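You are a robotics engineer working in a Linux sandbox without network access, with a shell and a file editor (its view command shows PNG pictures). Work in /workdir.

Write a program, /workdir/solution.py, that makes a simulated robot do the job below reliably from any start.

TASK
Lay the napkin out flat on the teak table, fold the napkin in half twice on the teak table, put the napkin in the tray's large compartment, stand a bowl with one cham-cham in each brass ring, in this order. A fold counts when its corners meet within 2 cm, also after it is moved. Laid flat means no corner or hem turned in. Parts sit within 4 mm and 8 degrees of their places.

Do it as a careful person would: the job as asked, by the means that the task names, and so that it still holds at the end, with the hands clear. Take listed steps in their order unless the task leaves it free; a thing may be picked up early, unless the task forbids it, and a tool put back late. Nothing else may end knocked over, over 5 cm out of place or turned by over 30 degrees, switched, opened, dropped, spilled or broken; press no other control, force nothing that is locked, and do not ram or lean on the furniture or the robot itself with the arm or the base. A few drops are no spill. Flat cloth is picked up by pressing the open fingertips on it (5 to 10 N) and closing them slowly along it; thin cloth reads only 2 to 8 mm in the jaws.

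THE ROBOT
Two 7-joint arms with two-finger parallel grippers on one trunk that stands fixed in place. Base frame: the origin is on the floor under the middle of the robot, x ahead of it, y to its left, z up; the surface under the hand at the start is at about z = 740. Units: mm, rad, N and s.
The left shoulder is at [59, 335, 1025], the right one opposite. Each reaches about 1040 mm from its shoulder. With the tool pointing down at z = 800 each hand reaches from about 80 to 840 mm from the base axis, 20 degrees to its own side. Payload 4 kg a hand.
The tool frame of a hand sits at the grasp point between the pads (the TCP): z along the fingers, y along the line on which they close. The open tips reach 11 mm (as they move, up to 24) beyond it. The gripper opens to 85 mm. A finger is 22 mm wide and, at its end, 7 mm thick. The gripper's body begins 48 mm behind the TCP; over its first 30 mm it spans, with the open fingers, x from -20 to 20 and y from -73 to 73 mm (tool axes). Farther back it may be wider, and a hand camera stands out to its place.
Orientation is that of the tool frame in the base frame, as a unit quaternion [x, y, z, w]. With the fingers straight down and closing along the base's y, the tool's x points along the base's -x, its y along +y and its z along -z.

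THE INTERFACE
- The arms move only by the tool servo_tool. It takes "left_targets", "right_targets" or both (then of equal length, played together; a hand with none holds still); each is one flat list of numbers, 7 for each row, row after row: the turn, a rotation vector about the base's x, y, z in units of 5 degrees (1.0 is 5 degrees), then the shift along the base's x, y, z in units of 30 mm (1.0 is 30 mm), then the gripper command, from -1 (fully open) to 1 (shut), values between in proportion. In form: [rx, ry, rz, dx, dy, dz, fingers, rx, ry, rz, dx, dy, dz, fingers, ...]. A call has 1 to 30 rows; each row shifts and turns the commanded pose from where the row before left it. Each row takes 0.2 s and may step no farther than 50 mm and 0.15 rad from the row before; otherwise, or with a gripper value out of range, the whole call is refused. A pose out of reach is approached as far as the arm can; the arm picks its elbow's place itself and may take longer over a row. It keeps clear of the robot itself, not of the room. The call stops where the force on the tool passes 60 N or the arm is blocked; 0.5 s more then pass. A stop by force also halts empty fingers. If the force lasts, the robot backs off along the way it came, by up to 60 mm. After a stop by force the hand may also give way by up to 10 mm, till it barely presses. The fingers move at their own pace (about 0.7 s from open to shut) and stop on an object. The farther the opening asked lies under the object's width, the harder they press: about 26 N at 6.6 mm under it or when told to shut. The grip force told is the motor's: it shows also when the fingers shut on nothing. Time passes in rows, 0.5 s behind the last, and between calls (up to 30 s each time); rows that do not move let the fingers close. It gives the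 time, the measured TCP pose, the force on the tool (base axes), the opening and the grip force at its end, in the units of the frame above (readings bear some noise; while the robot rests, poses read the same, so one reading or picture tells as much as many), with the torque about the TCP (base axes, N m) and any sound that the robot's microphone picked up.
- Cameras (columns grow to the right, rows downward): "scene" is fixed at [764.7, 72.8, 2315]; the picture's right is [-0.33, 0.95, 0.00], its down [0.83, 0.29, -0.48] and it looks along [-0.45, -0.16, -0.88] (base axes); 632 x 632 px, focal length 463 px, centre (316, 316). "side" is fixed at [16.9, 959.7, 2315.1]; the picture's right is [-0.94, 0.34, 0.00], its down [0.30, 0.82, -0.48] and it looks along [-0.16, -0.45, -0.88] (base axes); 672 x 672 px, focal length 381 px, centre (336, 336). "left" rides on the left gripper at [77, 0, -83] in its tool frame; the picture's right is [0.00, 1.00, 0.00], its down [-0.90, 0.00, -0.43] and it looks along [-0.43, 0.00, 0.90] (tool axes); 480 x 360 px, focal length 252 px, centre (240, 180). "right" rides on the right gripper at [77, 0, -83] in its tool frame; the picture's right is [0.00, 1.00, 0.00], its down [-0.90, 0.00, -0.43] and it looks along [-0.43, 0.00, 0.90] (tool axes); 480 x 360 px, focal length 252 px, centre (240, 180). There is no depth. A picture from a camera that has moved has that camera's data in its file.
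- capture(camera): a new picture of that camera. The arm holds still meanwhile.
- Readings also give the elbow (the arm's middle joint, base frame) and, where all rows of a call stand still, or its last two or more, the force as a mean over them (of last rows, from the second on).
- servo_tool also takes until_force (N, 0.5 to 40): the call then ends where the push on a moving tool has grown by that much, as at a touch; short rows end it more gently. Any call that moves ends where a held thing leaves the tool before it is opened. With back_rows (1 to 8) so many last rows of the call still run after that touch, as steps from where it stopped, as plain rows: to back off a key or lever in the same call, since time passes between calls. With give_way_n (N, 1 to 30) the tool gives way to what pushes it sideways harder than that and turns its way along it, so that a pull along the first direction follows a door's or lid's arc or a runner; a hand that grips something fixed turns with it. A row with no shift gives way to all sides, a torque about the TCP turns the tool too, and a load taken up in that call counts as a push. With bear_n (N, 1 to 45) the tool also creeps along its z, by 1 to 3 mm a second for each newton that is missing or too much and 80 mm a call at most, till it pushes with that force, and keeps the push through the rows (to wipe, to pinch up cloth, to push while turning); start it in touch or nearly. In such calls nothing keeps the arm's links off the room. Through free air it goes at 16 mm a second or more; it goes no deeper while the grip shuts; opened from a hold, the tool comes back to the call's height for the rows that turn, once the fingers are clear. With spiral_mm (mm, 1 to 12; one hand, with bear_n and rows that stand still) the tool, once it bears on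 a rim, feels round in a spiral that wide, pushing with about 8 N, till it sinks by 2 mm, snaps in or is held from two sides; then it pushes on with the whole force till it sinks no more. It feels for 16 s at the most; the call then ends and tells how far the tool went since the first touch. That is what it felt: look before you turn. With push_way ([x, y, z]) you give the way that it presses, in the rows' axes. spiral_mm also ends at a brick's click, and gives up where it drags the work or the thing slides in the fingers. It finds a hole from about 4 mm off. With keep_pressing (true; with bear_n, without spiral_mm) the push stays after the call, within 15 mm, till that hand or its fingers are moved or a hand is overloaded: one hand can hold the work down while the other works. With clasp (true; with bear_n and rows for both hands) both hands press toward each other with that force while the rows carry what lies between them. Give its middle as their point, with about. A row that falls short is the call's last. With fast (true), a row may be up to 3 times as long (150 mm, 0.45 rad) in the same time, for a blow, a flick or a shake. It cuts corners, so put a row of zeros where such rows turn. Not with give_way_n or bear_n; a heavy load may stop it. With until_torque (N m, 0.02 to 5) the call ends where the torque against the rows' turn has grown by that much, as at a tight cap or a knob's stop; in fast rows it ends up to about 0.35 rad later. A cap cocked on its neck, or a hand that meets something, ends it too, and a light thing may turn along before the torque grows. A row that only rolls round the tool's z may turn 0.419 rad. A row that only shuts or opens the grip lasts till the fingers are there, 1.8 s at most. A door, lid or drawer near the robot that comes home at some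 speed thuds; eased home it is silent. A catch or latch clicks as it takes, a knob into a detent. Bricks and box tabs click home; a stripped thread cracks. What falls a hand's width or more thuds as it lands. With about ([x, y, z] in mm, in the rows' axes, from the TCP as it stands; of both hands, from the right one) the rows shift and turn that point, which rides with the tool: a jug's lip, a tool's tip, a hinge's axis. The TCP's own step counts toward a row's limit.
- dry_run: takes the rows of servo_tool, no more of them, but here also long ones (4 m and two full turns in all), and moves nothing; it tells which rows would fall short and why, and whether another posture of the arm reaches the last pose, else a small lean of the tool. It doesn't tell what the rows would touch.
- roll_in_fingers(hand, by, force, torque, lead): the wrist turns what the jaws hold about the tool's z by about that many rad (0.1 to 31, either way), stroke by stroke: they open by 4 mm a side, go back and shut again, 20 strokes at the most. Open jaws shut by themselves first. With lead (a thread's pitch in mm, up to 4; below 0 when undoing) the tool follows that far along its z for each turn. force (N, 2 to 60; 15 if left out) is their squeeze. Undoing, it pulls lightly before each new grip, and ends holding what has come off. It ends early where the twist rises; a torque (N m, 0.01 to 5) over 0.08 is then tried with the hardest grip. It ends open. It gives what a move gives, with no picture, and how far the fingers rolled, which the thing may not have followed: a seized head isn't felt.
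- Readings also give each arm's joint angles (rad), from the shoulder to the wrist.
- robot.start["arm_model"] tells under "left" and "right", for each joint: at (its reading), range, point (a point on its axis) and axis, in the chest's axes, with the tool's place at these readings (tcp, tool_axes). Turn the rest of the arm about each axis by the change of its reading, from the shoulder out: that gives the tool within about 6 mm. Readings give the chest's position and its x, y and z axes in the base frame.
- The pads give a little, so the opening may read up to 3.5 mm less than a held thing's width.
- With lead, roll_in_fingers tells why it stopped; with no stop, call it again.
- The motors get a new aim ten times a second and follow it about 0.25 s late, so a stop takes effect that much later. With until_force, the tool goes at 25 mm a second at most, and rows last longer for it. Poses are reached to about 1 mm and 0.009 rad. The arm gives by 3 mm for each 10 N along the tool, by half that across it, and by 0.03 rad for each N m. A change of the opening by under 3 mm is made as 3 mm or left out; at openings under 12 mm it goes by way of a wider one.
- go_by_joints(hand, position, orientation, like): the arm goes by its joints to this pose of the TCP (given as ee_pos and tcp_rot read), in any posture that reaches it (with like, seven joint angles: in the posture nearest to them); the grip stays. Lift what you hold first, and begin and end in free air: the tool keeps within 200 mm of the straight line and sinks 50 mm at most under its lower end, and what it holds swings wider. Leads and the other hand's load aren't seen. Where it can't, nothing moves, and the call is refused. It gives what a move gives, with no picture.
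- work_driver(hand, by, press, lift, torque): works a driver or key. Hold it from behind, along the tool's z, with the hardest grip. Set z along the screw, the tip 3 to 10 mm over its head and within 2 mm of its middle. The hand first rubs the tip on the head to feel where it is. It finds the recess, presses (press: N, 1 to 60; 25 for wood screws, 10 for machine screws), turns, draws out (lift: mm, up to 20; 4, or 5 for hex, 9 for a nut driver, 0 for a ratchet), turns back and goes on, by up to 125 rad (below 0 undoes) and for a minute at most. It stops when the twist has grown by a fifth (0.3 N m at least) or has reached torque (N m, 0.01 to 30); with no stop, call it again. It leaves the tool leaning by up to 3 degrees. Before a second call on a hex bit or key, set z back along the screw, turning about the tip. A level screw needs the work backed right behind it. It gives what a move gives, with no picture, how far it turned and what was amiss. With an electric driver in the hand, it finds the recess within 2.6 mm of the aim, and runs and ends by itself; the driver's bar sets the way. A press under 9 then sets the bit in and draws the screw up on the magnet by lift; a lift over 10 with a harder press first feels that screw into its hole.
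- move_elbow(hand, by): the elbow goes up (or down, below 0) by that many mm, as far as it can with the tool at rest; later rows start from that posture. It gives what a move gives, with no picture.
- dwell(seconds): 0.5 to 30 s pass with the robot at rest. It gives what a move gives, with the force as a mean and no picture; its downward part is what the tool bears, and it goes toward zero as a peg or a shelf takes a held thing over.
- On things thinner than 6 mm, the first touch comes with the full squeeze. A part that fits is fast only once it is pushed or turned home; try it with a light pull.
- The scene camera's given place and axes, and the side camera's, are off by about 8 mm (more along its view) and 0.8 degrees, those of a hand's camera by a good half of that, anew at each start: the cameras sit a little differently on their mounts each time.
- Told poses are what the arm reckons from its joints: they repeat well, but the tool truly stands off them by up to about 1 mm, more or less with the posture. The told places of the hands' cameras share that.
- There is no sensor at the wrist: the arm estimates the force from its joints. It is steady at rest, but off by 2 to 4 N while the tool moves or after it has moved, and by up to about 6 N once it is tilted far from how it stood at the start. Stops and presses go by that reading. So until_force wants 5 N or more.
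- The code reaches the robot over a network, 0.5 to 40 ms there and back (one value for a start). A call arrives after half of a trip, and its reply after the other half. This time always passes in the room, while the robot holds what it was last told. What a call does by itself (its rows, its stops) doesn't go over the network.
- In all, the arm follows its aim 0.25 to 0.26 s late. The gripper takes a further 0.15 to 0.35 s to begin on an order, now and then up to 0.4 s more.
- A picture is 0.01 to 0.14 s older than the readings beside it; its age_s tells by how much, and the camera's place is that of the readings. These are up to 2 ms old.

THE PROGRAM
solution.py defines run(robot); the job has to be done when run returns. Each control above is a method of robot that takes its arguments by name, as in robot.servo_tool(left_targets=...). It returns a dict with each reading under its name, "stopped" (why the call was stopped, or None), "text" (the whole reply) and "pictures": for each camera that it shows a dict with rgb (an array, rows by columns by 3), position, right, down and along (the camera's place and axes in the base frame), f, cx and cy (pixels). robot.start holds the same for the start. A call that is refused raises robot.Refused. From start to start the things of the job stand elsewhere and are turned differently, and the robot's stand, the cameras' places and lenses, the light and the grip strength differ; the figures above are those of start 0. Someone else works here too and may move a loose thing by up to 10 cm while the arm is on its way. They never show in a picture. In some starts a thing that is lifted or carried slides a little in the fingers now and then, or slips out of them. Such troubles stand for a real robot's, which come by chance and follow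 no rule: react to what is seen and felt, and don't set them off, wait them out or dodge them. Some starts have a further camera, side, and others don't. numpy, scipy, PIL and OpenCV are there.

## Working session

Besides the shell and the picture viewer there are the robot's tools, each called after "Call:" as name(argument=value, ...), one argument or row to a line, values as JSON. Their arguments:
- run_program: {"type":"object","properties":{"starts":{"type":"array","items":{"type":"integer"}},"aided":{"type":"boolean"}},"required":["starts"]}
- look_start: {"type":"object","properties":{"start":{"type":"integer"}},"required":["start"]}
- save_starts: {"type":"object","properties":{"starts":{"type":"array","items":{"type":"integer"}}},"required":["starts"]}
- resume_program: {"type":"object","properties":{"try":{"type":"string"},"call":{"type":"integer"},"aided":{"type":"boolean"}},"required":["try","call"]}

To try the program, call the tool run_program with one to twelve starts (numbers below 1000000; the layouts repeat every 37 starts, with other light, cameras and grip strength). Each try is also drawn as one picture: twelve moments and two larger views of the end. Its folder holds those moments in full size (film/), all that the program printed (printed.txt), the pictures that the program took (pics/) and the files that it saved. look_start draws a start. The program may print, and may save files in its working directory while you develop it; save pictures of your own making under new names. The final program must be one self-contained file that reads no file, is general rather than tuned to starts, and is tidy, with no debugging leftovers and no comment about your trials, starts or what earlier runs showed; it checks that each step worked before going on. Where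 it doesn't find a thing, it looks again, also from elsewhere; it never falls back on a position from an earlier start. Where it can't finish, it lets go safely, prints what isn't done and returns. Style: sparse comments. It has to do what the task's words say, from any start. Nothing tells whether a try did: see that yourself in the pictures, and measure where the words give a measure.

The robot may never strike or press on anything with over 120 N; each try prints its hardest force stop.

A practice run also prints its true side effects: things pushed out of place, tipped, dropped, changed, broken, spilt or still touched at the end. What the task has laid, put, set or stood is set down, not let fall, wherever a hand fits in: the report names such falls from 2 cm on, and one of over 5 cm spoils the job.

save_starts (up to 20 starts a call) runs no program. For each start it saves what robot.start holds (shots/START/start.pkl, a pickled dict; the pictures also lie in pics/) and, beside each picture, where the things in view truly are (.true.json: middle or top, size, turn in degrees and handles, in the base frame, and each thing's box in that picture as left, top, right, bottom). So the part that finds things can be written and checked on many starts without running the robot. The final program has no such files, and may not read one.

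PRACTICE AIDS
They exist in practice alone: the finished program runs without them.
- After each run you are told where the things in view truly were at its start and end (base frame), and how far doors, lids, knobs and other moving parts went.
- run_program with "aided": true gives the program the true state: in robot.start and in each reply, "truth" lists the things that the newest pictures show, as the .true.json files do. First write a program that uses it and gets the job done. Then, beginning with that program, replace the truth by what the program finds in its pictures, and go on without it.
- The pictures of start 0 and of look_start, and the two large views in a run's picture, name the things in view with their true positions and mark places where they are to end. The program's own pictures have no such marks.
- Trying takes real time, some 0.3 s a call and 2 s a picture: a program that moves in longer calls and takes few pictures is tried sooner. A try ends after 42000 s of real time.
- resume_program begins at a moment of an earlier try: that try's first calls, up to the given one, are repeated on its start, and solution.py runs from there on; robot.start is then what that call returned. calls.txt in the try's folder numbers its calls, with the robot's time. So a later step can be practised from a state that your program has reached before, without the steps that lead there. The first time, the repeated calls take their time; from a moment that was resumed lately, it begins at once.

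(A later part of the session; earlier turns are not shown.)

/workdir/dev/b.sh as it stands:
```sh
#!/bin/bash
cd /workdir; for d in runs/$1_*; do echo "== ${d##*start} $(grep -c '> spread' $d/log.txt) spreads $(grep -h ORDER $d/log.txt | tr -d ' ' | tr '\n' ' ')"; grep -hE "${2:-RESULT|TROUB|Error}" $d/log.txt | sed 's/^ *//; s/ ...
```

Call:
run_program(
  starts=[999,1001,1002,1005,1009,1010,1012,1019,1020,1022,1023,1031],
  aided=true,
)

```text
start 999: the program ran to its end; ended at 261 s after 144 calls; force stops 0; side effects: none; picture: runs/115_start999/film.png
truly, at the start (base frame, mm): napkin middle [503.0, -54.0, 763.0], its own corners [[580.0, -128.0, 741.0], [569.0, -22.0, 741.0], [517.0, 51.0, 741.0], [397.0, -135.0, 741.0]], 28% lying open; teak table top [633.0, -42.0, 740.0], turned 90.0 degrees; tray's large compartment top [584.0, -350.0, 744.0], turned 90.0 degrees; steel katori bowl middle [538.0, 360.0, 754.0], turned -87.0 degrees; coconut cham-cham middle [681.0, 274.0, 755.0], turned 168.0 degrees; steel katori bowl middle [400.0, 164.0, 754.0], turned -166.0 degrees; coconut cham-cham middle [670.0, 220.0, 755.0], turned 168.0 degrees; teal tray middle [533.0, -350.0, 749.0], turned -90.0 degrees; sweets plate middle [675.0, 247.0, 748.0], turned 78.0 degrees
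truly, at the end (base frame, mm): napkin middle [585.0, -351.0, 747.0], its own corners [[657.0, -272.0, 745.0], [653.0, -281.0, 745.0], [658.0, -283.0, 752.0], [660.0, -274.0, 747.0]], 26% lying open; teak table top [633.0, -42.0, 740.0], turned 90.0 degrees; tray's large compartment top [584.0, -350.0, 744.0], turned 90.0 degrees; steel katori bowl middle [538.0, 360.0, 754.0], turned -87.0 degrees; coconut cham-cham middle [681.0, 274.0, 755.0], turned 168.0 degrees; steel katori bowl middle [400.0, 164.0, 754.0], turned -166.0 degrees; coconut cham-cham middle [670.0, 220.0, 755.0], turned 168.0 degrees; burner body middle [555.0, 675.0, 754.0], turned -90.0 degrees; large brass crown middle [555.0, 555.0, 747.0], turned -90.0 degrees

start 1001: the program ran to its end; ended at 395 s after 201 calls; force stops 0; side effects: none; picture: runs/115_start1001/film.png
truly, at the start (base frame, mm): napkin middle [533.0, -120.0, 766.0], its own corners [[630.0, -144.0, 741.0], [563.0, -73.0, 741.0], [528.0, -30.0, 741.0], [452.0, -220.0, 741.0]], 25% lying open; teak table top [583.0, -142.0, 740.0], turned 90.0 degrees; tray's large compartment top [534.0, -450.0, 744.0], turned 90.0 degrees; steel katori bowl middle [398.0, 240.0, 754.0], turned 144.0 degrees; coconut cham-cham middle [613.0, 137.0, 755.0], turned 157.0 degrees; steel katori bowl middle [408.0, 67.0, 754.0], turned 107.0 degrees; coconut cham-cham middle [592.0, 86.0, 755.0], turned 157.0 degrees; teal tray middle [483.0, -450.0, 749.0], turned -90.0 degrees; sweets plate middle [602.0, 111.0, 748.0], turned 67.0 degrees
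truly, at the end (base frame, mm): napkin middle [532.0, -450.0, 747.0], its own corners [[459.0, -379.0, 756.0], [463.0, -377.0, 745.0], [463.0, -371.0, 747.0], [474.0, -396.0, 757.0]], 25% lying open; teak table top [583.0, -142.0, 740.0], turned 90.0 degrees; tray's large compartment top [534.0, -450.0, 744.0], turned 90.0 degrees; steel katori bowl middle [398.0, 240.0, 754.0], turned 144.0 degrees; coconut cham-cham middle [613.0, 137.0, 755.0], turned 157.0 degrees; steel katori bowl middle [408.0, 67.0, 754.0], turned 107.0 degrees; coconut cham-cham middle [592.0, 86.0, 755.0], turned 157.0 degrees; burner body middle [505.0, 575.0, 754.0], turned -90.0 degrees; teal tray middle [483.0, -450.0, 749.0], turned -90.0 degrees; large brass crown middle [505.0, 455.0, 747.0], turned -90.0 degrees; table stove middle [585.0, 760.0, 775.0], turned -90.0 degrees

start 1002: the program ran to its end; ended at 808 s after 411 calls; force stops 0; side effects: none; picture: runs/115_start1002/film.png
truly, at the start (base frame, mm): napkin middle [395.0, 90.0, 767.0], its own corners [[482.0, 33.0, 741.0], [439.0, 132.0, 742.0], [392.0, 205.0, 741.0], [290.0, 13.0, 741.0]], 26% lying open; teak table top [483.0, 8.0, 740.0], turned 90.0 degrees; tray's large compartment top [434.0, -300.0, 744.0], turned 90.0 degrees; steel katori bowl middle [268.0, 447.0, 754.0], turned 66.0 degrees; coconut cham-cham middle [456.0, 315.0, 755.0], turned -176.0 degrees; steel katori bowl middle [279.0, 324.0, 754.0], turned 40.0 degrees; coconut cham-cham middle [460.0, 260.0, 755.0], turned -176.0 degrees; sweets plate middle [458.0, 287.0, 748.0], turned 94.0 degrees; teal tray middle [383.0, -300.0, 749.0], turned -90.0 degrees; chrome bezel middle [515.0, 572.0, 743.0], turned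 -90.0 degrees
truly, at the end (base frame, mm): napkin middle [439.0, -299.0, 747.0], its own corners [[507.0, -219.0, 753.0], [501.0, -215.0, 758.0], [518.0, -243.0, 752.0], [506.0, -218.0, 752.0]], 28% lying open; teak table top [483.0, 8.0, 740.0], turned 90.0 degrees; tray's large compartment top [434.0, -300.0, 744.0], turned 90.0 degrees; steel katori bowl middle [268.0, 447.0, 754.0], turned 66.0 degrees; coconut cham-cham middle [456.0, 315.0, 755.0], turned -176.0 degrees; steel katori bowl middle [279.0, 324.0, 754.0], turned 40.0 degrees; coconut cham-cham middle [460.0, 260.0, 755.0], turned -176.0 degrees; large brass crown middle [405.0, 605.0, 747.0], turned -90.0 degrees; burner body middle [405.0, 725.0, 754.0], turned -90.0 degrees; chrome bezel middle [515.0, 572.0, 743.0], turned -90.0 degrees; blue spill dish middle [552.0, 700.0, 747.0], turned -90.0 degrees; stove knob middle [605.0, 575.0, 751.0], turned -55.0 degrees; table stove middle [485.0, 910.0, 775.0], turned -90.0 degrees; teal tray middle [383.0, -300.0, 749.0], turned -90.0 degrees
Trying again: the fingers do not hold the cloth
Trying again: the corners of the napkin do not meet
Trying again: enough
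Trying again: enough
Trying again: enough
Not done: the napkin is not folded twice and in the tray

start 1005: the program ran to its end; ended at 577 s after 308 calls; force stops 0; side effects: none; picture: runs/115_start1005/film.png
truly, at the start (base frame, mm): napkin middle [579.0, -140.0, 762.0], its own corners [[669.0, -194.0, 741.0], [622.0, -101.0, 741.0], [579.0, -38.0, 741.0], [483.0, -230.0, 741.0]], 28% lying open; teak table top [633.0, -142.0, 740.0], turned 90.0 degrees; tray's large compartment top [584.0, -450.0, 744.0], turned 90.0 degrees; steel katori bowl middle [438.0, 217.0, 754.0], turned 112.0 degrees; coconut cham-cham middle [629.0, 178.0, 755.0], turned 150.0 degrees; steel katori bowl middle [406.0, 80.0, 754.0], turned -24.0 degrees; coconut cham-cham middle [601.0, 130.0, 755.0], turned 150.0 degrees; sweets plate middle [615.0, 154.0, 748.0], turned 60.0 degrees; teal tray middle [533.0, -450.0, 749.0], turned -90.0 degrees; large brass crown middle [555.0, 455.0, 747.0], turned -90.0 degrees; chrome bezel middle [665.0, 422.0, 743.0], turned -90.0 degrees; stove knob middle [755.0, 425.0, 751.0], turned -55.0 degrees
truly, at the end (base frame, mm): napkin middle [587.0, -449.0, 748.0], its own corners [[648.0, -361.0, 745.0], [650.0, -362.0, 747.0], [684.0, -430.0, 754.0], [647.0, -362.0, 745.0]], 29% lying open; teak table top [633.0, -142.0, 740.0], turned 90.0 degrees; tray's large compartment top [584.0, -450.0, 744.0], turned 90.0 degrees; steel katori bowl middle [438.0, 217.0, 754.0], turned 112.0 degrees; coconut cham-cham middle [629.0, 178.0, 755.0], turned 150.0 degrees; steel katori bowl middle [406.0, 80.0, 754.0], turned -24.0 degrees; coconut cham-cham middle [601.0, 130.0, 755.0], turned 150.0 degrees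; burner body middle [555.0, 575.0, 754.0], turned -90.0 degrees; teal tray middle [533.0, -450.0, 749.0], turned -90.0 degrees; large brass crown middle [555.0, 455.0, 747.0], turned -90.0 degrees; table stove middle [635.0, 760.0, 775.0], turned -90.0 degrees
Trying again: the napkin does not lie as it should
Trying again: enough
Trying again: enough
Trying again: enough
Not done: the napkin is not folded twice and in the tray

start 1009: the program ran to its end; ended at 377 s after 191 calls; force stops 0; side effects: none; picture: runs/115_start1009/film.png
truly, at the start (base frame, mm): napkin middle [405.0, -20.0, 762.0], its own corners [[484.0, -97.0, 741.0], [465.0, 8.0, 741.0], [429.0, 71.0, 746.0], [280.0, -63.0, 741.0]], 28% lying open; teak table top [533.0, -42.0, 740.0], turned 90.0 degrees; tray's large compartment top [484.0, -350.0, 744.0], turned 90.0 degrees; steel katori bowl middle [297.0, 330.0, 754.0], turned 173.0 degrees; coconut cham-cham middle [468.0, 271.0, 755.0], turned -164.0 degrees; steel katori bowl middle [323.0, 212.0, 754.0], turned -163.0 degrees; coconut cham-cham middle [484.0, 219.0, 755.0], turned -164.0 degrees; sweets plate middle [476.0, 245.0, 748.0], turned 106.0 degrees; teal tray middle [433.0, -350.0, 749.0], turned -90.0 degrees; chrome bezel middle [565.0, 522.0, 743.0], turned -90.0 degrees; large brass crown middle [455.0, 555.0, 747.0], turned -90.0 degrees; stove knob middle [655.0, 525.0, 751.0], turned -55.0 degrees
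truly, at the end (base frame, mm): napkin middle [485.0, -344.0, 747.0], its own corners [[556.0, -264.0, 746.0], [552.0, -267.0, 745.0], [559.0, -285.0, 747.0], [554.0, -265.0, 750.0]], 26% lying open; teak table top [533.0, -42.0, 740.0], turned 90.0 degrees; tray's large compartment top [484.0, -350.0, 744.0], turned 90.0 degrees; steel katori bowl middle [297.0, 330.0, 754.0], turned 173.0 degrees; coconut cham-cham middle [468.0, 271.0, 755.0], turned -164.0 degrees; steel katori bowl middle [323.0, 212.0, 754.0], turned -163.0 degrees; coconut cham-cham middle [484.0, 219.0, 755.0], turned -164.0 degrees; burner body middle [455.0, 675.0, 754.0], turned -90.0 degrees; large brass crown middle [455.0, 555.0, 747.0], turned -90.0 degrees; chrome bezel middle [565.0, 522.0, 743.0], turned -90.0 degrees; teal tray middle [433.0, -350.0, 749.0], turned -90.0 degrees; blue spill dish middle [602.0, 650.0, 747.0], turned -90.0 degrees; table stove middle [535.0, 860.0, 775.0], turned -90.0 degrees

start 1010: the program ran to its end; ended at 490 s after 256 calls; force stops 0; side effects: none; picture: runs/115_start1010/film.png
truly, at the start (base frame, mm): napkin middle [628.0, -113.0, 765.0], its own corners [[734.0, -132.0, 741.0], [714.0, -39.0, 741.0], [588.0, -21.0, 742.0], [547.0, -219.0, 741.0]], 29% lying open; teak table top [683.0, -92.0, 740.0], turned 90.0 degrees; tray's large compartment top [634.0, -400.0, 744.0], turned 90.0 degrees; steel katori bowl middle [517.0, 344.0, 754.0], turned -40.0 degrees; coconut cham-cham middle [727.0, 206.0, 755.0], turned -154.0 degrees; steel katori bowl middle [482.0, 144.0, 754.0], turned -150.0 degrees; coconut cham-cham middle [751.0, 156.0, 755.0], turned -154.0 degrees; sweets plate middle [739.0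, 181.0, 748.0], turned 116.0 degrees; teal tray middle [583.0, -400.0, 749.0], turned -90.0 degrees; large brass crown middle [605.0, 505.0, 747.0], turned -90.0 degrees; chrome bezel middle [715.0, 472.0, 743.0], turned -90.0 degrees
truly, at the end (base frame, mm): napkin middle [630.0, -397.0, 746.0], its own corners [[554.0, -329.0, 755.0], [562.0, -322.0, 745.0], [562.0, -318.0, 745.0], [556.0, -320.0, 754.0]], 27% lying open; teak table top [683.0, -92.0, 740.0], turned 90.0 degrees; tray's large compartment top [634.0, -400.0, 744.0], turned 90.0 degrees; steel katori bowl middle [517.0, 344.0, 754.0], turned -40.0 degrees; coconut cham-cham middle [727.0, 206.0, 755.0], turned -154.0 degrees; steel katori bowl middle [482.0, 144.0, 754.0], turned -150.0 degrees; coconut cham-cham middle [751.0, 156.0, 755.0], turned -154.0 degrees; burner body middle [605.0, 625.0, 754.0], turned -90.0 degrees; large brass crown middle [605.0, 505.0, 747.0], turned -90.0 degrees

start 1012: the program ran to its end; ended at 260 s after 138 calls; force stops 0; side effects: none; picture: runs/115_start1012/film.png
truly, at the start (base frame, mm): napkin middle [624.0, 314.0, 763.0], its own corners [[704.0, 241.0, 741.0], [688.0, 343.0, 740.0], [637.0, 405.0, 741.0], [510.0, 240.0, 741.0]], 30% lying open; teak table top [683.0, 308.0, 740.0], turned 90.0 degrees; tray's large compartment top [634.0, 0.0, 744.0], turned 90.0 degrees; steel katori bowl middle [487.0, 676.0, 754.0], turned 100.0 degrees; coconut cham-cham middle [716.0, 561.0, 755.0], turned -155.0 degrees; steel katori bowl middle [477.0, 558.0, 754.0], turned 179.0 degrees; coconut cham-cham middle [739.0, 511.0, 755.0], turned -155.0 degrees; sweets plate middle [727.0, 536.0, 748.0], turned 115.0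 degrees; teal tray middle [583.0, 0.0, 749.0], turned -90.0 degrees; large brass crown middle [605.0, 905.0, 747.0], turned -90.0 degrees
truly, at the end (base frame, mm): napkin middle [636.0, 0.0, 748.0], its own corners [[709.0, 84.0, 746.0], [708.0, 74.0, 745.0], [631.0, -47.0, 750.0], [704.0, 85.0, 746.0]], 26% lying open; teak table top [683.0, 308.0, 740.0], turned 90.0 degrees; tray's large compartment top [634.0, 0.0, 744.0], turned 90.0 degrees; steel katori bowl middle [487.0, 676.0, 754.0], turned 100.0 degrees; coconut cham-cham middle [716.0, 561.0, 755.0], turned -155.0 degrees; steel katori bowl middle [477.0, 558.0, 754.0], turned 179.0 degrees; coconut cham-cham middle [739.0, 511.0, 755.0], turned -155.0 degrees

start 1019: the program ran to its end; ended at 347 s after 185 calls; force stops 0; side effects: none; picture: runs/115_start1019/film.png
truly, at the start (base frame, mm): napkin middle [434.0, -92.0, 766.0], its own corners [[528.0, -145.0, 741.0], [476.0, -56.0, 741.0], [436.0, 20.0, 741.0], [331.0, -172.0, 741.0]], 27% lying open; teak table top [483.0, -92.0, 740.0], turned 90.0 degrees; tray's large compartment top [434.0, -400.0, 744.0], turned 90.0 degrees; steel katori bowl middle [350.0, 220.0, 754.0], turned -6.0 degrees; coconut cham-cham middle [542.0, 121.0, 755.0], turned 163.0 degrees; steel katori bowl middle [331.0, 114.0, 754.0], turned -77.0 degrees; coconut cham-cham middle [525.0, 69.0, 755.0], turned 163.0 degrees; sweets plate middle [534.0, 95.0, 748.0], turned 73.0 degrees; teal tray middle [383.0, -400.0, 749.0], turned -90.0 degrees
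truly, at the end (base frame, mm): napkin middle [439.0, -405.0, 746.0], its own corners [[514.0, -328.0, 746.0], [505.0, -332.0, 745.0], [514.0, -338.0, 754.0], [514.0, -328.0, 747.0]], 26% lying open; teak table top [483.0, -92.0, 740.0], turned 90.0 degrees; tray's large compartment top [434.0, -402.0, 744.0], turned 90.0 degrees; steel katori bowl middle [350.0, 220.0, 754.0], turned -6.0 degrees; coconut cham-cham middle [539.0, 151.0, 755.0], turned 164.0 degrees; steel katori bowl middle [331.0, 114.0, 754.0], turned -77.0 degrees; coconut cham-cham middle [525.0, 98.0, 755.0], turned 164.0 degrees; burner body middle [405.0, 625.0, 754.0], turned -90.0 degrees; large brass crown middle [405.0, 505.0, 747.0], turned -90.0 degrees; table stove middle [485.0, 810.0, 775.0], turned -90.0 degrees; teal tray middle [383.0, -402.0, 749.0], turned -90.0 degrees; blue spill dish middle [552.0, 600.0, 747.0], turned -90.0 degrees; chrome bezel middle [515.0, 472.0, 743.0], turned -90.0 degrees; stove knob middle [605.0, 475.0, 751.0], turned -55.0 degrees

start 1020: the program ran to its end; ended at 334 s after 169 calls; force stops 0; side effects: none; picture: runs/115_start1020/film.png
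truly, at the start (base frame, mm): napkin middle [409.0, -228.0, 764.0], its own corners [[495.0, -293.0, 741.0], [470.0, -189.0, 741.0], [443.0, -129.0, 741.0], [284.0, -282.0, 741.0]], 26% lying open; teak table top [533.0, -242.0, 740.0], turned 90.0 degrees; tray's large compartment top [484.0, -550.0, 744.0], turned 90.0 degrees; steel katori bowl middle [335.0, 143.0, 754.0], turned 150.0 degrees; coconut cham-cham middle [548.0, 109.0, 755.0], turned 150.0 degrees; steel katori bowl middle [364.0, -7.0, 754.0], turned -150.0 degrees; coconut cham-cham middle [521.0, 61.0, 755.0], turned 150.0 degrees; teal tray middle [433.0, -550.0, 749.0], turned -90.0 degrees; sweets plate middle [535.0, 85.0, 748.0], turned 60.0 degrees; chrome bezel middle [565.0, 322.0, 743.0], turned -90.0 degrees
truly, at the end (base frame, mm): napkin middle [486.0, -553.0, 747.0], its own corners [[558.0, -474.0, 750.0], [563.0, -482.0, 746.0], [560.0, -471.0, 746.0], [557.0, -515.0, 749.0]], 25% lying open; teak table top [533.0, -242.0, 740.0], turned 90.0 degrees; tray's large compartment top [484.0, -550.0, 744.0], turned 90.0 degrees; steel katori bowl middle [335.0, 143.0, 754.0], turned 150.0 degrees; coconut cham-cham middle [548.0, 109.0, 755.0], turned 150.0 degrees; steel katori bowl middle [364.0, -7.0, 754.0], turned -150.0 degrees; coconut cham-cham middle [521.0, 61.0, 755.0], turned 150.0 degrees; teal tray middle [433.0, -550.0, 749.0], turned -90.0 degrees; table stove middle [535.0, 660.0, 775.0], turned -90.0 degrees; burner body middle [455.0, 475.0, 754.0], turned -90.0 degrees; large brass crown middle [455.0, 355.0, 747.0], turned -90.0 degrees

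start 1022: the program ran to its end; ended at 304 s after 161 calls; force stops 0; side effects: none; picture: runs/115_start1022/film.png
truly, at the start (base frame, mm): napkin middle [549.0, 280.0, 767.0], its own corners [[641.0, 223.0, 741.0], [594.0, 319.0, 741.0], [543.0, 412.0, 741.0], [447.0, 202.0, 741.0]], 29% lying open; teak table top [683.0, 208.0, 740.0], turned 90.0 degrees; tray's large compartment top [634.0, -100.0, 744.0], turned 90.0 degrees; steel katori bowl middle [483.0, 599.0, 754.0], turned 121.0 degrees; coconut cham-cham middle [676.0, 520.0, 755.0], turned 166.0 degrees; steel katori bowl middle [458.0, 464.0, 754.0], turned -112.0 degrees; coconut cham-cham middle [663.0, 467.0, 755.0], turned 166.0 degrees; teal tray middle [583.0, -100.0, 749.0], turned -90.0 degrees; sweets plate middle [669.0, 494.0, 748.0], turned 76.0 degrees
truly, at the end (base frame, mm): napkin middle [639.0, -97.0, 747.0], its own corners [[711.0, -18.0, 746.0], [709.0, -24.0, 745.0], [716.0, -37.0, 747.0], [712.0, -18.0, 747.0]], 26% lying open; teak table top [683.0, 208.0, 740.0], turned 90.0 degrees; tray's large compartment top [634.0, -100.0, 744.0], turned 90.0 degrees; steel katori bowl middle [483.0, 599.0, 754.0], turned 121.0 degrees; coconut cham-cham middle [676.0, 520.0, 755.0], turned 166.0 degrees; steel katori bowl middle [458.0, 464.0, 754.0], turned -112.0 degrees; coconut cham-cham middle [663.0, 467.0, 755.0], turned 166.0 degrees

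start 1023: the program ran to its end; ended at 364 s after 188 calls; force stops 0; side effects: none; picture: runs/115_start1023/film.png
truly, at the start (base frame, mm): napkin middle [441.0, 28.0, 766.0], its own corners [[538.0, -2.0, 741.0], [544.0, 89.0, 741.0], [428.0, 117.0, 743.0], [348.0, -55.0, 741.0]], 24% lying open; teak table top [533.0, 58.0, 740.0], turned 90.0 degrees; tray's large compartment top [484.0, -250.0, 744.0], turned 90.0 degrees; steel katori bowl middle [320.0, 456.0, 754.0], turned -166.0 degrees; coconut cham-cham middle [458.0, 383.0, 755.0], turned -169.0 degrees; steel katori bowl middle [306.0, 279.0, 754.0], turned 11.0 degrees; coconut cham-cham middle [468.0, 329.0, 755.0], turned -169.0 degrees; sweets plate middle [463.0, 356.0, 748.0], turned 101.0 degrees; teal tray middle [433.0, -250.0, 749.0], turned -90.0 degrees; chrome bezel middle [565.0, 622.0, 743.0], turned -90.0 degrees; large brass crown middle [455.0, 655.0, 747.0], turned -90.0 degrees; stove knob middle [655.0, 625.0, 751.0], turned -55.0 degrees
truly, at the end (base frame, mm): napkin middle [482.0, -250.0, 746.0], its own corners [[411.0, -180.0, 751.0], [414.0, -174.0, 745.0], [411.0, -176.0, 746.0], [410.0, -172.0, 746.0]], 25% lying open; teak table top [533.0, 58.0, 740.0], turned 90.0 degrees; tray's large compartment top [484.0, -250.0, 744.0], turned 90.0 degrees; steel katori bowl middle [320.0, 456.0, 754.0], turned -166.0 degrees; coconut cham-cham middle [458.0, 383.0, 755.0], turned -169.0 degrees; steel katori bowl middle [306.0, 279.0, 754.0], turned 11.0 degrees; coconut cham-cham middle [468.0, 329.0, 755.0], turned -169.0 degrees; large brass crown middle [455.0, 655.0, 747.0], turned -90.0 degrees; burner body middle [455.0, 775.0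, 754.0], turned -90.0 degrees; chrome bezel middle [565.0, 622.0, 743.0], turned -90.0 degrees; sweets plate middle [463.0, 356.0, 748.0], turned 101.0 degrees; blue spill dish middle [602.0, 750.0, 747.0], turned -90.0 degrees

start 1031: the program ran to its end; ended at 266 s after 141 calls; force stops 0; side effects: none; picture: runs/115_start1031/film.png
truly, at the start (base frame, mm): napkin middle [501.0, -81.0, 767.0], its own corners [[592.0, -121.0, 741.0], [544.0, -33.0, 741.0], [494.0, 27.0, 741.0], [424.0, -169.0, 741.0]], 26% lying open; teak table top [583.0, -42.0, 740.0], turned 90.0 degrees; tray's large compartment top [534.0, -350.0, 744.0], turned 90.0 degrees; steel katori bowl middle [380.0, 402.0, 754.0], turned -1.0 degrees; coconut cham-cham middle [608.0, 287.0, 755.0], turned -165.0 degrees; steel katori bowl middle [392.0, 223.0, 754.0], turned 70.0 degrees; coconut cham-cham middle [622.0, 233.0, 755.0], turned -165.0 degrees; teal tray middle [483.0, -350.0, 749.0], turned -90.0 degrees; sweets plate middle [615.0, 260.0, 748.0], turned 105.0 degrees
truly, at the end (base frame, mm): napkin middle [538.0, -347.0, 747.0], its own corners [[612.0, -269.0, 746.0], [605.0, -271.0, 745.0], [609.0, -279.0, 748.0], [610.0, -269.0, 747.0]], 27% lying open; teak table top [583.0, -42.0, 740.0], turned 90.0 degrees; tray's large compartment top [534.0, -350.0, 744.0], turned 90.0 degrees; steel katori bowl middle [380.0, 402.0, 754.0], turned -1.0 degrees; coconut cham-cham middle [608.0, 287.0, 755.0], turned -165.0 degrees; steel katori bowl middle [392.0, 223.0, 754.0], turned 70.0 degrees; coconut cham-cham middle [622.0, 233.0, 755.0], turned -165.0 degrees; burner body middle [505.0, 675.0, 754.0], turned -90.0 degrees; large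 brass crown middle [505.0, 555.0, 747.0], turned -90.0 degrees; teal tray middle [483.0, -350.0, 749.0], turned -90.0 degrees; chrome bezel middle [615.0, 522.0, 743.0], turned -90.0 degrees
```

```bash
cd /workdir; dev/b.sh 115 "RESULT|TROUB|Error" 22
```

```text
== 1001 2 spreads ORDER[0,3,2,1]shear10 
strip u 1 B-A [4 9 1] C-D [0 12 2] len 316 313 rect [162 324] skew 0 C [651. -143. 745.]
second max 48 A [10 -13] B [-13 -45] D [0 -11] z [3 11 3 1] short [3 10] rect [165 167] v 1 Av 155
align max 48 A [10 -14] B [-14 -45] D [0 -11] z [4 11 3 1] short [0 15] rect [166 168] v 86 Av 153
smooth max 41 A [12 -11] B [-13 -37] D [0 -11] z [7 16 3 1] short [1 11] rect [162 168] v 84 Av 151
smooth max 38 A [11 -9] B [-9 -35] D [1 -10] z [12 16 3 1] short [3 9] rect [161 169] v 77 Av 150
stow max 35 A [5 -13] B [-16 -29] D [0 -7] z [18 18 8 5] short [1 20] rect [165 166] v 86 Av 145 off [2 -12]
smooth max 31 A [4 -8] B [-13 -26] D [-1 -7] z [16 18 7 5] short [5 13] rect [164 165] v 79 Av 151
smooth max 29 A [4 -7] B [-11 -25] D [-1 -6] z [16 17 6 5] short [4 10] rect [161 164] v 74 Av 150
centre max 29 A [4 -8] B [-11 -25] D [0 -6] z [16 17 7 5] short [4 12] rect [162 167] v 90 Av 151 off [-3 2]
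== 1002 8 spreads ORDER[2,1,0,3]shear-2 
TROUBLE the fingers do not hold the cloth
TROUBLE the fingers do not hold the cloth
strip u -1 B-A [-1 5 4] C-D [6 -1 0] len 305 311 rect [159 326] skew 0 C [622. -80. 751.]
second max 12 A [-1 -5] B [-4 7] D [-3 1] z [16 17 9 9] short [0 9] rect [160 167] v -6 Av 158
align max 12 A [-1 -5] B [-3 7] D [-2 1] z [16 17 9 9] short [0 5] rect [159 163] v 89 Av 154
stow max 47 A [17 -36] B [-7 4] D [0 1] z [12 17 12 12] short [0 37] rect [172 175] v 92 Av 135 off [-7 0]
smooth max 42 A [14 -31] B [-7 4] D [-1 1] z [13 19 12 12] short [0 35] rect [172 172] v 99 Av 137
e_room max 41 A [15 -31] B [-6 4] D [0 1] z [13 17 12 12] short [0 33] rect [169 173] v 90 Av 136 off [-2 -7]
smooth max 36 A [13 -26] B [-6 5] D [0 1] z [12 17 12 12] short [0 29] rect [166 172] v 95 Av 137
smooth max 34 A [12 -23] B [-7 5] D [-1 0] z [13 20 14 13] short [0 26] rect [170 171] v 102 Av 140
e_room max 35 A [12 -25] B [-6 5] D [-1 1] z [12 18 13 12] short [0 26] rect [163 171] v 90 Av 137 off [-2 -9]
smooth max 34 A [12 -24] B [-6 5] D [0 1] z [12 18 13 12] short [0 25] rect [164 170] v 96 Av 139
centre max 33 A [11 -24] B [-6 4] D [-1 1] z [12 18 13 12] short [0 27] rect [164 170] v 91 Av 137 off [1 0]
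== 1005 7 spreads ORDER[2,1,0,3]shear-15 
strip u -1 B-A [-2 5 9] C-D [17 19 0] len 312 298 rect [162 323] skew -1 C [690. -232. 741.]
second max 41 A [5 -35] B [3 -5] D [-16 -20] z [21 4 1 0] short [0 22] rect [164 168] v 0 Av 146
align max 40 A [5 -34] B [3 -4] D [-15 -20] z [21 4 1 0] short [0 20] rect [164 165] v 89 Av 144
smooth max 30 A [-1 -20] B [3 -5] D [-15 -21] z [23 4 1 0] short [4 4] rect [165 165] v 98 Av 158
stow max 78 A [37 -69] B [2 -1] D [-1 -1] z [14 7 5 5] short [55 43] rect [176 194] v 90 Av 131 off [-2 2]
== 1009 2 spreads ORDER[2,3,0,1]shear-4 
strip u -1 B-A [7 5 1] C-D [4 7 1] len 316 314 rect [152 326] skew -1 C [633. -132. 742.]
second max 14 A [-6 -12] B [2 -4] D [-6 -4] z [5 6 2 1] short [3 4] rect [158 165] v -8 Av 158
align max 14 A [-8 -11] B [0 -3] D [-6 -3] z [5 5 2 1] short [1 6] rect [154 163] v 89 Av 148
stow max 36 A [7 -35] B [-2 -1] D [-5 -3] z [7 10 6 5] short [0 32] rect [163 172] v 93 Av 130 off [-3 1]
smooth max 32 A [8 -31] B [-2 -1] D [-4 -3] z [7 10 6 5] short [0 26] rect [159 171] v 95 Av 133
smooth max 26 A [5 -25] B [-2 0] D [-4 -3] z [7 10 6 5] short [0 19] rect [157 169] v 96 Av 138
smooth max 22 A [3 -21] B [-2 0] D [-4 -2] z [7 10 6 5] short [0 16] rect [156 167] v 98 Av 139
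e_room max 22 A [3 -21] B [-2 0] D [-5 -2] z [7 10 6 5] short [0 15] rect [156 166] v 91 Av 139 off [1 -11]
smooth max 21 A [2 -21] B [-3 -1] D [-5 -3] z [7 10 6 5] short [0 15] rect [155 166] v 91 Av 139
centre max 21 A [3 -21] B [-2 -1] D [-4 -3] z [7 10 6 5] short [0 15] rect [156 166] v 90 Av 138 off [3 3]
== 1010 3 spreads ORDER[0,3,2,1]shear10 
strip u 1 B-A [5 8 2] C-D [2 5 -1] len 310 313 rect [172 324] skew 0 C [735. -81. 741.]
second max 19 A [7 -13] B [8 -6] D [-1 -6] z [13 11 1 1] short [5 14] rect [166 168] v 2 Av 149
align max 18 A [7 -12] B [9 -5] D [0 -6] z [12 10 1 1] short [4 15] rect [166 167] v 89 Av 149
smooth max 16 A [5 -7] B [9 -4] D [-1 -6] z [14 11 1 1] short [8 7] rect [166 167] v 81 Av 155
stow max 37 A [17 -31] B [6 -2] D [0 -3] z [14 16 5 5] short [2 35] rect [172 175] v 87 Av 133 off [7 4]
e_room max 37 A [18 -31] B [6 -1] D [0 -2] z [14 15 5 5] short [2 34] rect [172 175] v 90 Av 134 off [6 -9]
smooth max 30 A [16 -24] B [6 -1] D [1 -2] z [14 15 5 5] short [5 28] rect [171 174] v 83 Av 140
e_room max 31 A [16 -25] B [6 -2] D [0 -3] z [14 15 5 5] short [2 30] rect [164 176] v 90 Av 133 off [6 -10]
smooth max 22 A [12 -17] B [6 -2] D [1 -3] z [12 14 5 5] short [5 20] rect [165 171] v 83 Av 141
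e_room max 22 A [12 -17] B [6 -2] D [0 -3] z [12 14 5 5] short [4 20] rect [163 172] v 90 Av 141 off [5 -10]
smooth max 17 A [9 -12] B [6 -3] D [0 -4] z [14 13 5 5] short [4 16] rect [165 168] v 84 Av 144
smooth max 17 A [8 -10] B [6 -1] D [0 -3] z [16 17 5 5] short [5 15] rect [165 168] v 77 Av 145
centre max 17 A [8 -11] B [6 -2] D [0 -4] z [15 14 5 5] short [3 16] rect [164 169] v 90 Av 146 off [1 2]
== 1012 1 spreads ORDER[2,3,0,1]shear-18 
strip u -1 B-A [23 14 0] C-D [6 15 0] len 316 315 rect [167 326] skew 1 C [734. 222. 741.]
second max 151 A [-99 -114] B [-6 1] D [-4 -12] z [4 2 1 1] short [13 0] rect [161 163] v -2 Av 168
align max 151 A [-99 -114] B [-6 0] D [-4 -12] z [4 2 1 1] short [9 0] rect [157 164] v 88 Av 160
stow max 152 A [-80 -129] B [-5 2] D [-1 -10] z [8 6 6 5] short [10 0] rect [163 168] v 98 Av 172 off [-10 -13]
centre max 153 A [-81 -129] B [-5 1] D [-1 -10] z [10 6 6 5] short [8 0] rect [163 168] v 91 Av 170 off [0 0]
== 1019 2 spreads ORDER[2,3,0,1]shear-11 
strip u -1 B-A [0 1 1] C-D [6 6 2] len 317 312 rect [162 321] skew 1 C [636. -186. 744.]
second max 21 A [1 -14] B [-1 -1] D [-11 -3] z [14 3 2 1] short [0 8] rect [161 164] v -5 Av 152
align max 21 A [1 -14] B [-1 -1] D [-10 -2] z [14 3 2 1] short [0 10] rect [162 165] v 88 Av 150
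smooth max 13 A [-1 -3] B [0 -1] D [-10 -4] z [11 3 2 1] short [0 0] rect [159 163] v 92 Av 159
stow max 14 A [0 -9] B [0 0] D [-9 -4] z [14 7 6 5] short [0 8] rect [159 164] v 90 Av 149 off [2 -14]
centre max 14 A [0 -10] B [0 0] D [-9 -4] z [14 7 6 5] short [0 7] rect [162 164] v 90 Av 152 off [4 3]
== 1020 2 spreads ORDER[3,0,1,2]shear10 
strip u -1 B-A [2 -10 1] C-D [1 -11 -1] len 314 315 rect [162 328] skew 1 C [631. -321. 741.]
second max 46 A [-3 -35] B [-5 9] D [-4 11] z [5 9 2 1] short [2 25] rect [161 161] v 1 Av 136
align max 46 A [-3 -35] B [-5 9] D [-4 11] z [5 9 2 1] short [6 5] rect [159 163] v 90 Av 153
stow max 45 A [-7 -34] B [-5 8] D [-4 11] z [9 10 6 6] short [7 7] rect [159 166] v 94 Av 151 off [-1 -14]
centre max 44 A [-7 -33] B [-5 8] D [-3 11] z [9 10 6 6] short [8 6] rect [159 167] v 91 Av 151 off [1 -4]
== 1022 1 spreads ORDER[2,3,0,1]shear-7 
strip u -1 B-A [4 6 0] C-D [1 10 1] len 314 310 rect [157 321] skew 1 C [735. 129. 742.]
second max 12 A [4 -11] B [3 -1] D [-2 -9] z [3 2 2 1] short [0 2] rect [161 162] v 5 Av 160
align max 13 A [3 -13] B [3 -2] D [-2 -10] z [3 2 2 1] short [0 6] rect [159 165] v 88 Av 153
stow max 24 A [7 -22] B [1 1] D [-2 -5] z [7 7 6 5] short [0 17] rect [160 169] v 93 Av 143 off [1 -11]
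smooth max 23 A [6 -22] B [1 1] D [-3 -5] z [8 7 6 5] short [0 16] rect [160 167] v 97 Av 144
smooth max 20 A [5 -19] B [2 0] D [-2 -6] z [7 7 6 5] short [0 14] rect [160 167] v 102 Av 146
centre max 20 A [5 -19] B [1 0] D [-2 -6] z [7 7 6 5] short [0 14] rect [159 167] v 90 Av 145 off [5 0]
== 1023 3 spreads ORDER[0,3,2,1]shear8 
strip u 1 B-A [2 1 2] C-D [6 -3 1] len 308 312 rect [164 318] skew -1 C [629. 66. 746.]
second max 10 A [-1 -3] B [0 2] D [-6 2] z [9 3 2 2] short [3 9] rect [162 164] v -1 Av 150
align max 10 A [-1 -4] B [0 2] D [-6 2] z [9 3 2 2] short [4 10] rect [162 163] v 87 Av 152
smooth max 8 A [-3 2] B [0 3] D [-6 3] z [8 3 2 1] short [4 5] rect [162 162] v 82 Av 155
stow max 16 A [3 -11] B [1 4] D [-3 2] z [12 7 6 5] short [3 18] rect [161 164] v 91 Av 141 off [-4 -11]
smooth max 9 A [1 -4] B [1 3] D [-3 1] z [11 6 6 5] short [4 12] rect [160 163] v 86 Av 146
centre max 9 A [0 -4] B [1 4] D [-3 2] z [11 6 6 5] short [5 12] rect [161 165] v 89 Av 148 off [-1 0]
== 1031 1 spreads ORDER[2,3,0,1]shear-20 
strip u -1 B-A [-2 6 1] C-D [7 7 1] len 315 314 rect [160 321] skew -1 C [635. -134. 742.]
second max 10 A [-1 -9] B [0 -1] D [-7 -7] z [4 4 1 1] short [0 3] rect [162 164] v -3 Av 159
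align max 10 A [-1 -10] B [1 -1] D [-7 -7] z [4 4 2 1] short [0 3] rect [163 163] v 88 Av 159
stow max 21 A [1 -21] B [-2 -1] D [-7 -2] z [7 11 6 5] short [0 15] rect [161 174] v 96 Av 145 off [-8 -11]
smooth max 11 A [-5 -9] B [-3 0] D [-7 -2] z [8 7 6 5] short [0 3] rect [159 164] v 100 Av 156
centre max 11 A [-3 -10] B [-2 0] D [-7 -2] z [8 7 6 5] short [0 3] rect [160 164] v 91 Av 155 off [3 -1]
== 999 1 spreads ORDER[2,3,0,1]shear-13 
strip u -1 B-A [-5 7 14] C-D [6 9 1] len 314 312 rect [163 322] skew 0 C [688. -131. 742.]
second max 38 A [8 -37] B [3 -3] D [-5 -10] z [7 4 1 1] short [0 29] rect [164 169] v 0 Av 134
align max 38 A [7 -37] B [3 -3] D [-5 -9] z [7 4 2 1] short [0 33] rect [166 167] v 90 Av 134
smooth max 11 A [-3 -3] B [3 -2] D [-5 -9] z [8 4 1 1] short [2 0] rect [159 163] v 91 Av 158
stow max 12 A [1 -10] B [3 -1] D [-5 -8] z [11 7 5 5] short [0 9] rect [164 165] v 94 Av 155 off [-2 -18]
centre max 13 A [1 -11] B [3 -2] D [-4 -9] z [12 7 5 5] short [0 9] rect [164 165] v 90 Av 155 off [2 2]
```

```bash
cd /workdir; for d in runs/115_*; do echo "== ${d##*start}"; grep -hE -B0 "RESULT (align|smooth|stow)|stow held" $d/log.txt | grep -B1 -A1 "stow held" | sed 's/^ *//; s/RESULT //; s/STAGE /  /; s/  */ /g; s/\[ /[/g' | cut -c1-130; done
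```

```text
== 1001
--
 stow held max 42 A [9 -7] B [-11 -40] D [2 -10] z [2 4 1 0] C [487 -104] w [71.1, 3.0]
--
== 1002
--
 stow held max 13 A [0 -6] B [-3 7] D [-1 1] z [2 1 1 0] C [506 9] w [71.0, 2.0]
--
== 1005
--
 stow held max 26 A [-1 -17] B [3 -2] D [-13 -21] z [4 3 1 0] C [659 -115] w [70.3, 2.0]
--
== 1009
--
 stow held max 14 A [-8 -11] B [1 -3] D [-5 -3] z [2 4 1 0] C [553 -35] w [70.7, 1.8]
--
== 1010
--
 stow held max 11 A [6 -6] B [10 -3] D [0 -7] z [3 1 1 0] C [570 -60] w [70.8, 1.5]
--
== 1012
--
 stow held max 156 A [-103 -116] B [-7 2] D [-4 -12] z [18 1 0 0] C [720 305] w [70.0, 3.6]
--
== 1019
--
 stow held max 11 A [0 -1] B [1 -1] D [-9 -3] z [4 3 2 0] C [512 -87] w [70.7, 2.5]
--
== 1020
--
 stow held max 45 A [-4 -34] B [-4 8] D [-4 11] z [4 1 1 0] C [565 -247] w [70.4, 2.8]
--
== 1022
--
 stow held max 11 A [4 -10] B [3 -1] D [-1 -9] z [2 2 1 0] C [714 216] w [68.3, 2.6]
--
== 1023
--
 stow held max 9 A [-4 2] B [0 2] D [-6 1] z [7 6 2 0] C [417 76] w [69.9, 2.3]
--
== 1031
--
 stow held max 10 A [-1 -9] B [0 0] D [-7 -6] z [6 5 2 0] C [617 -36] w [69.6, 2.8]
--
== 999
--
 stow held max 11 A [-2 -3] B [4 -2] D [-4 -9] z [4 1 1 0] C [657 -37] w [69.8, 3.7]
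--
```

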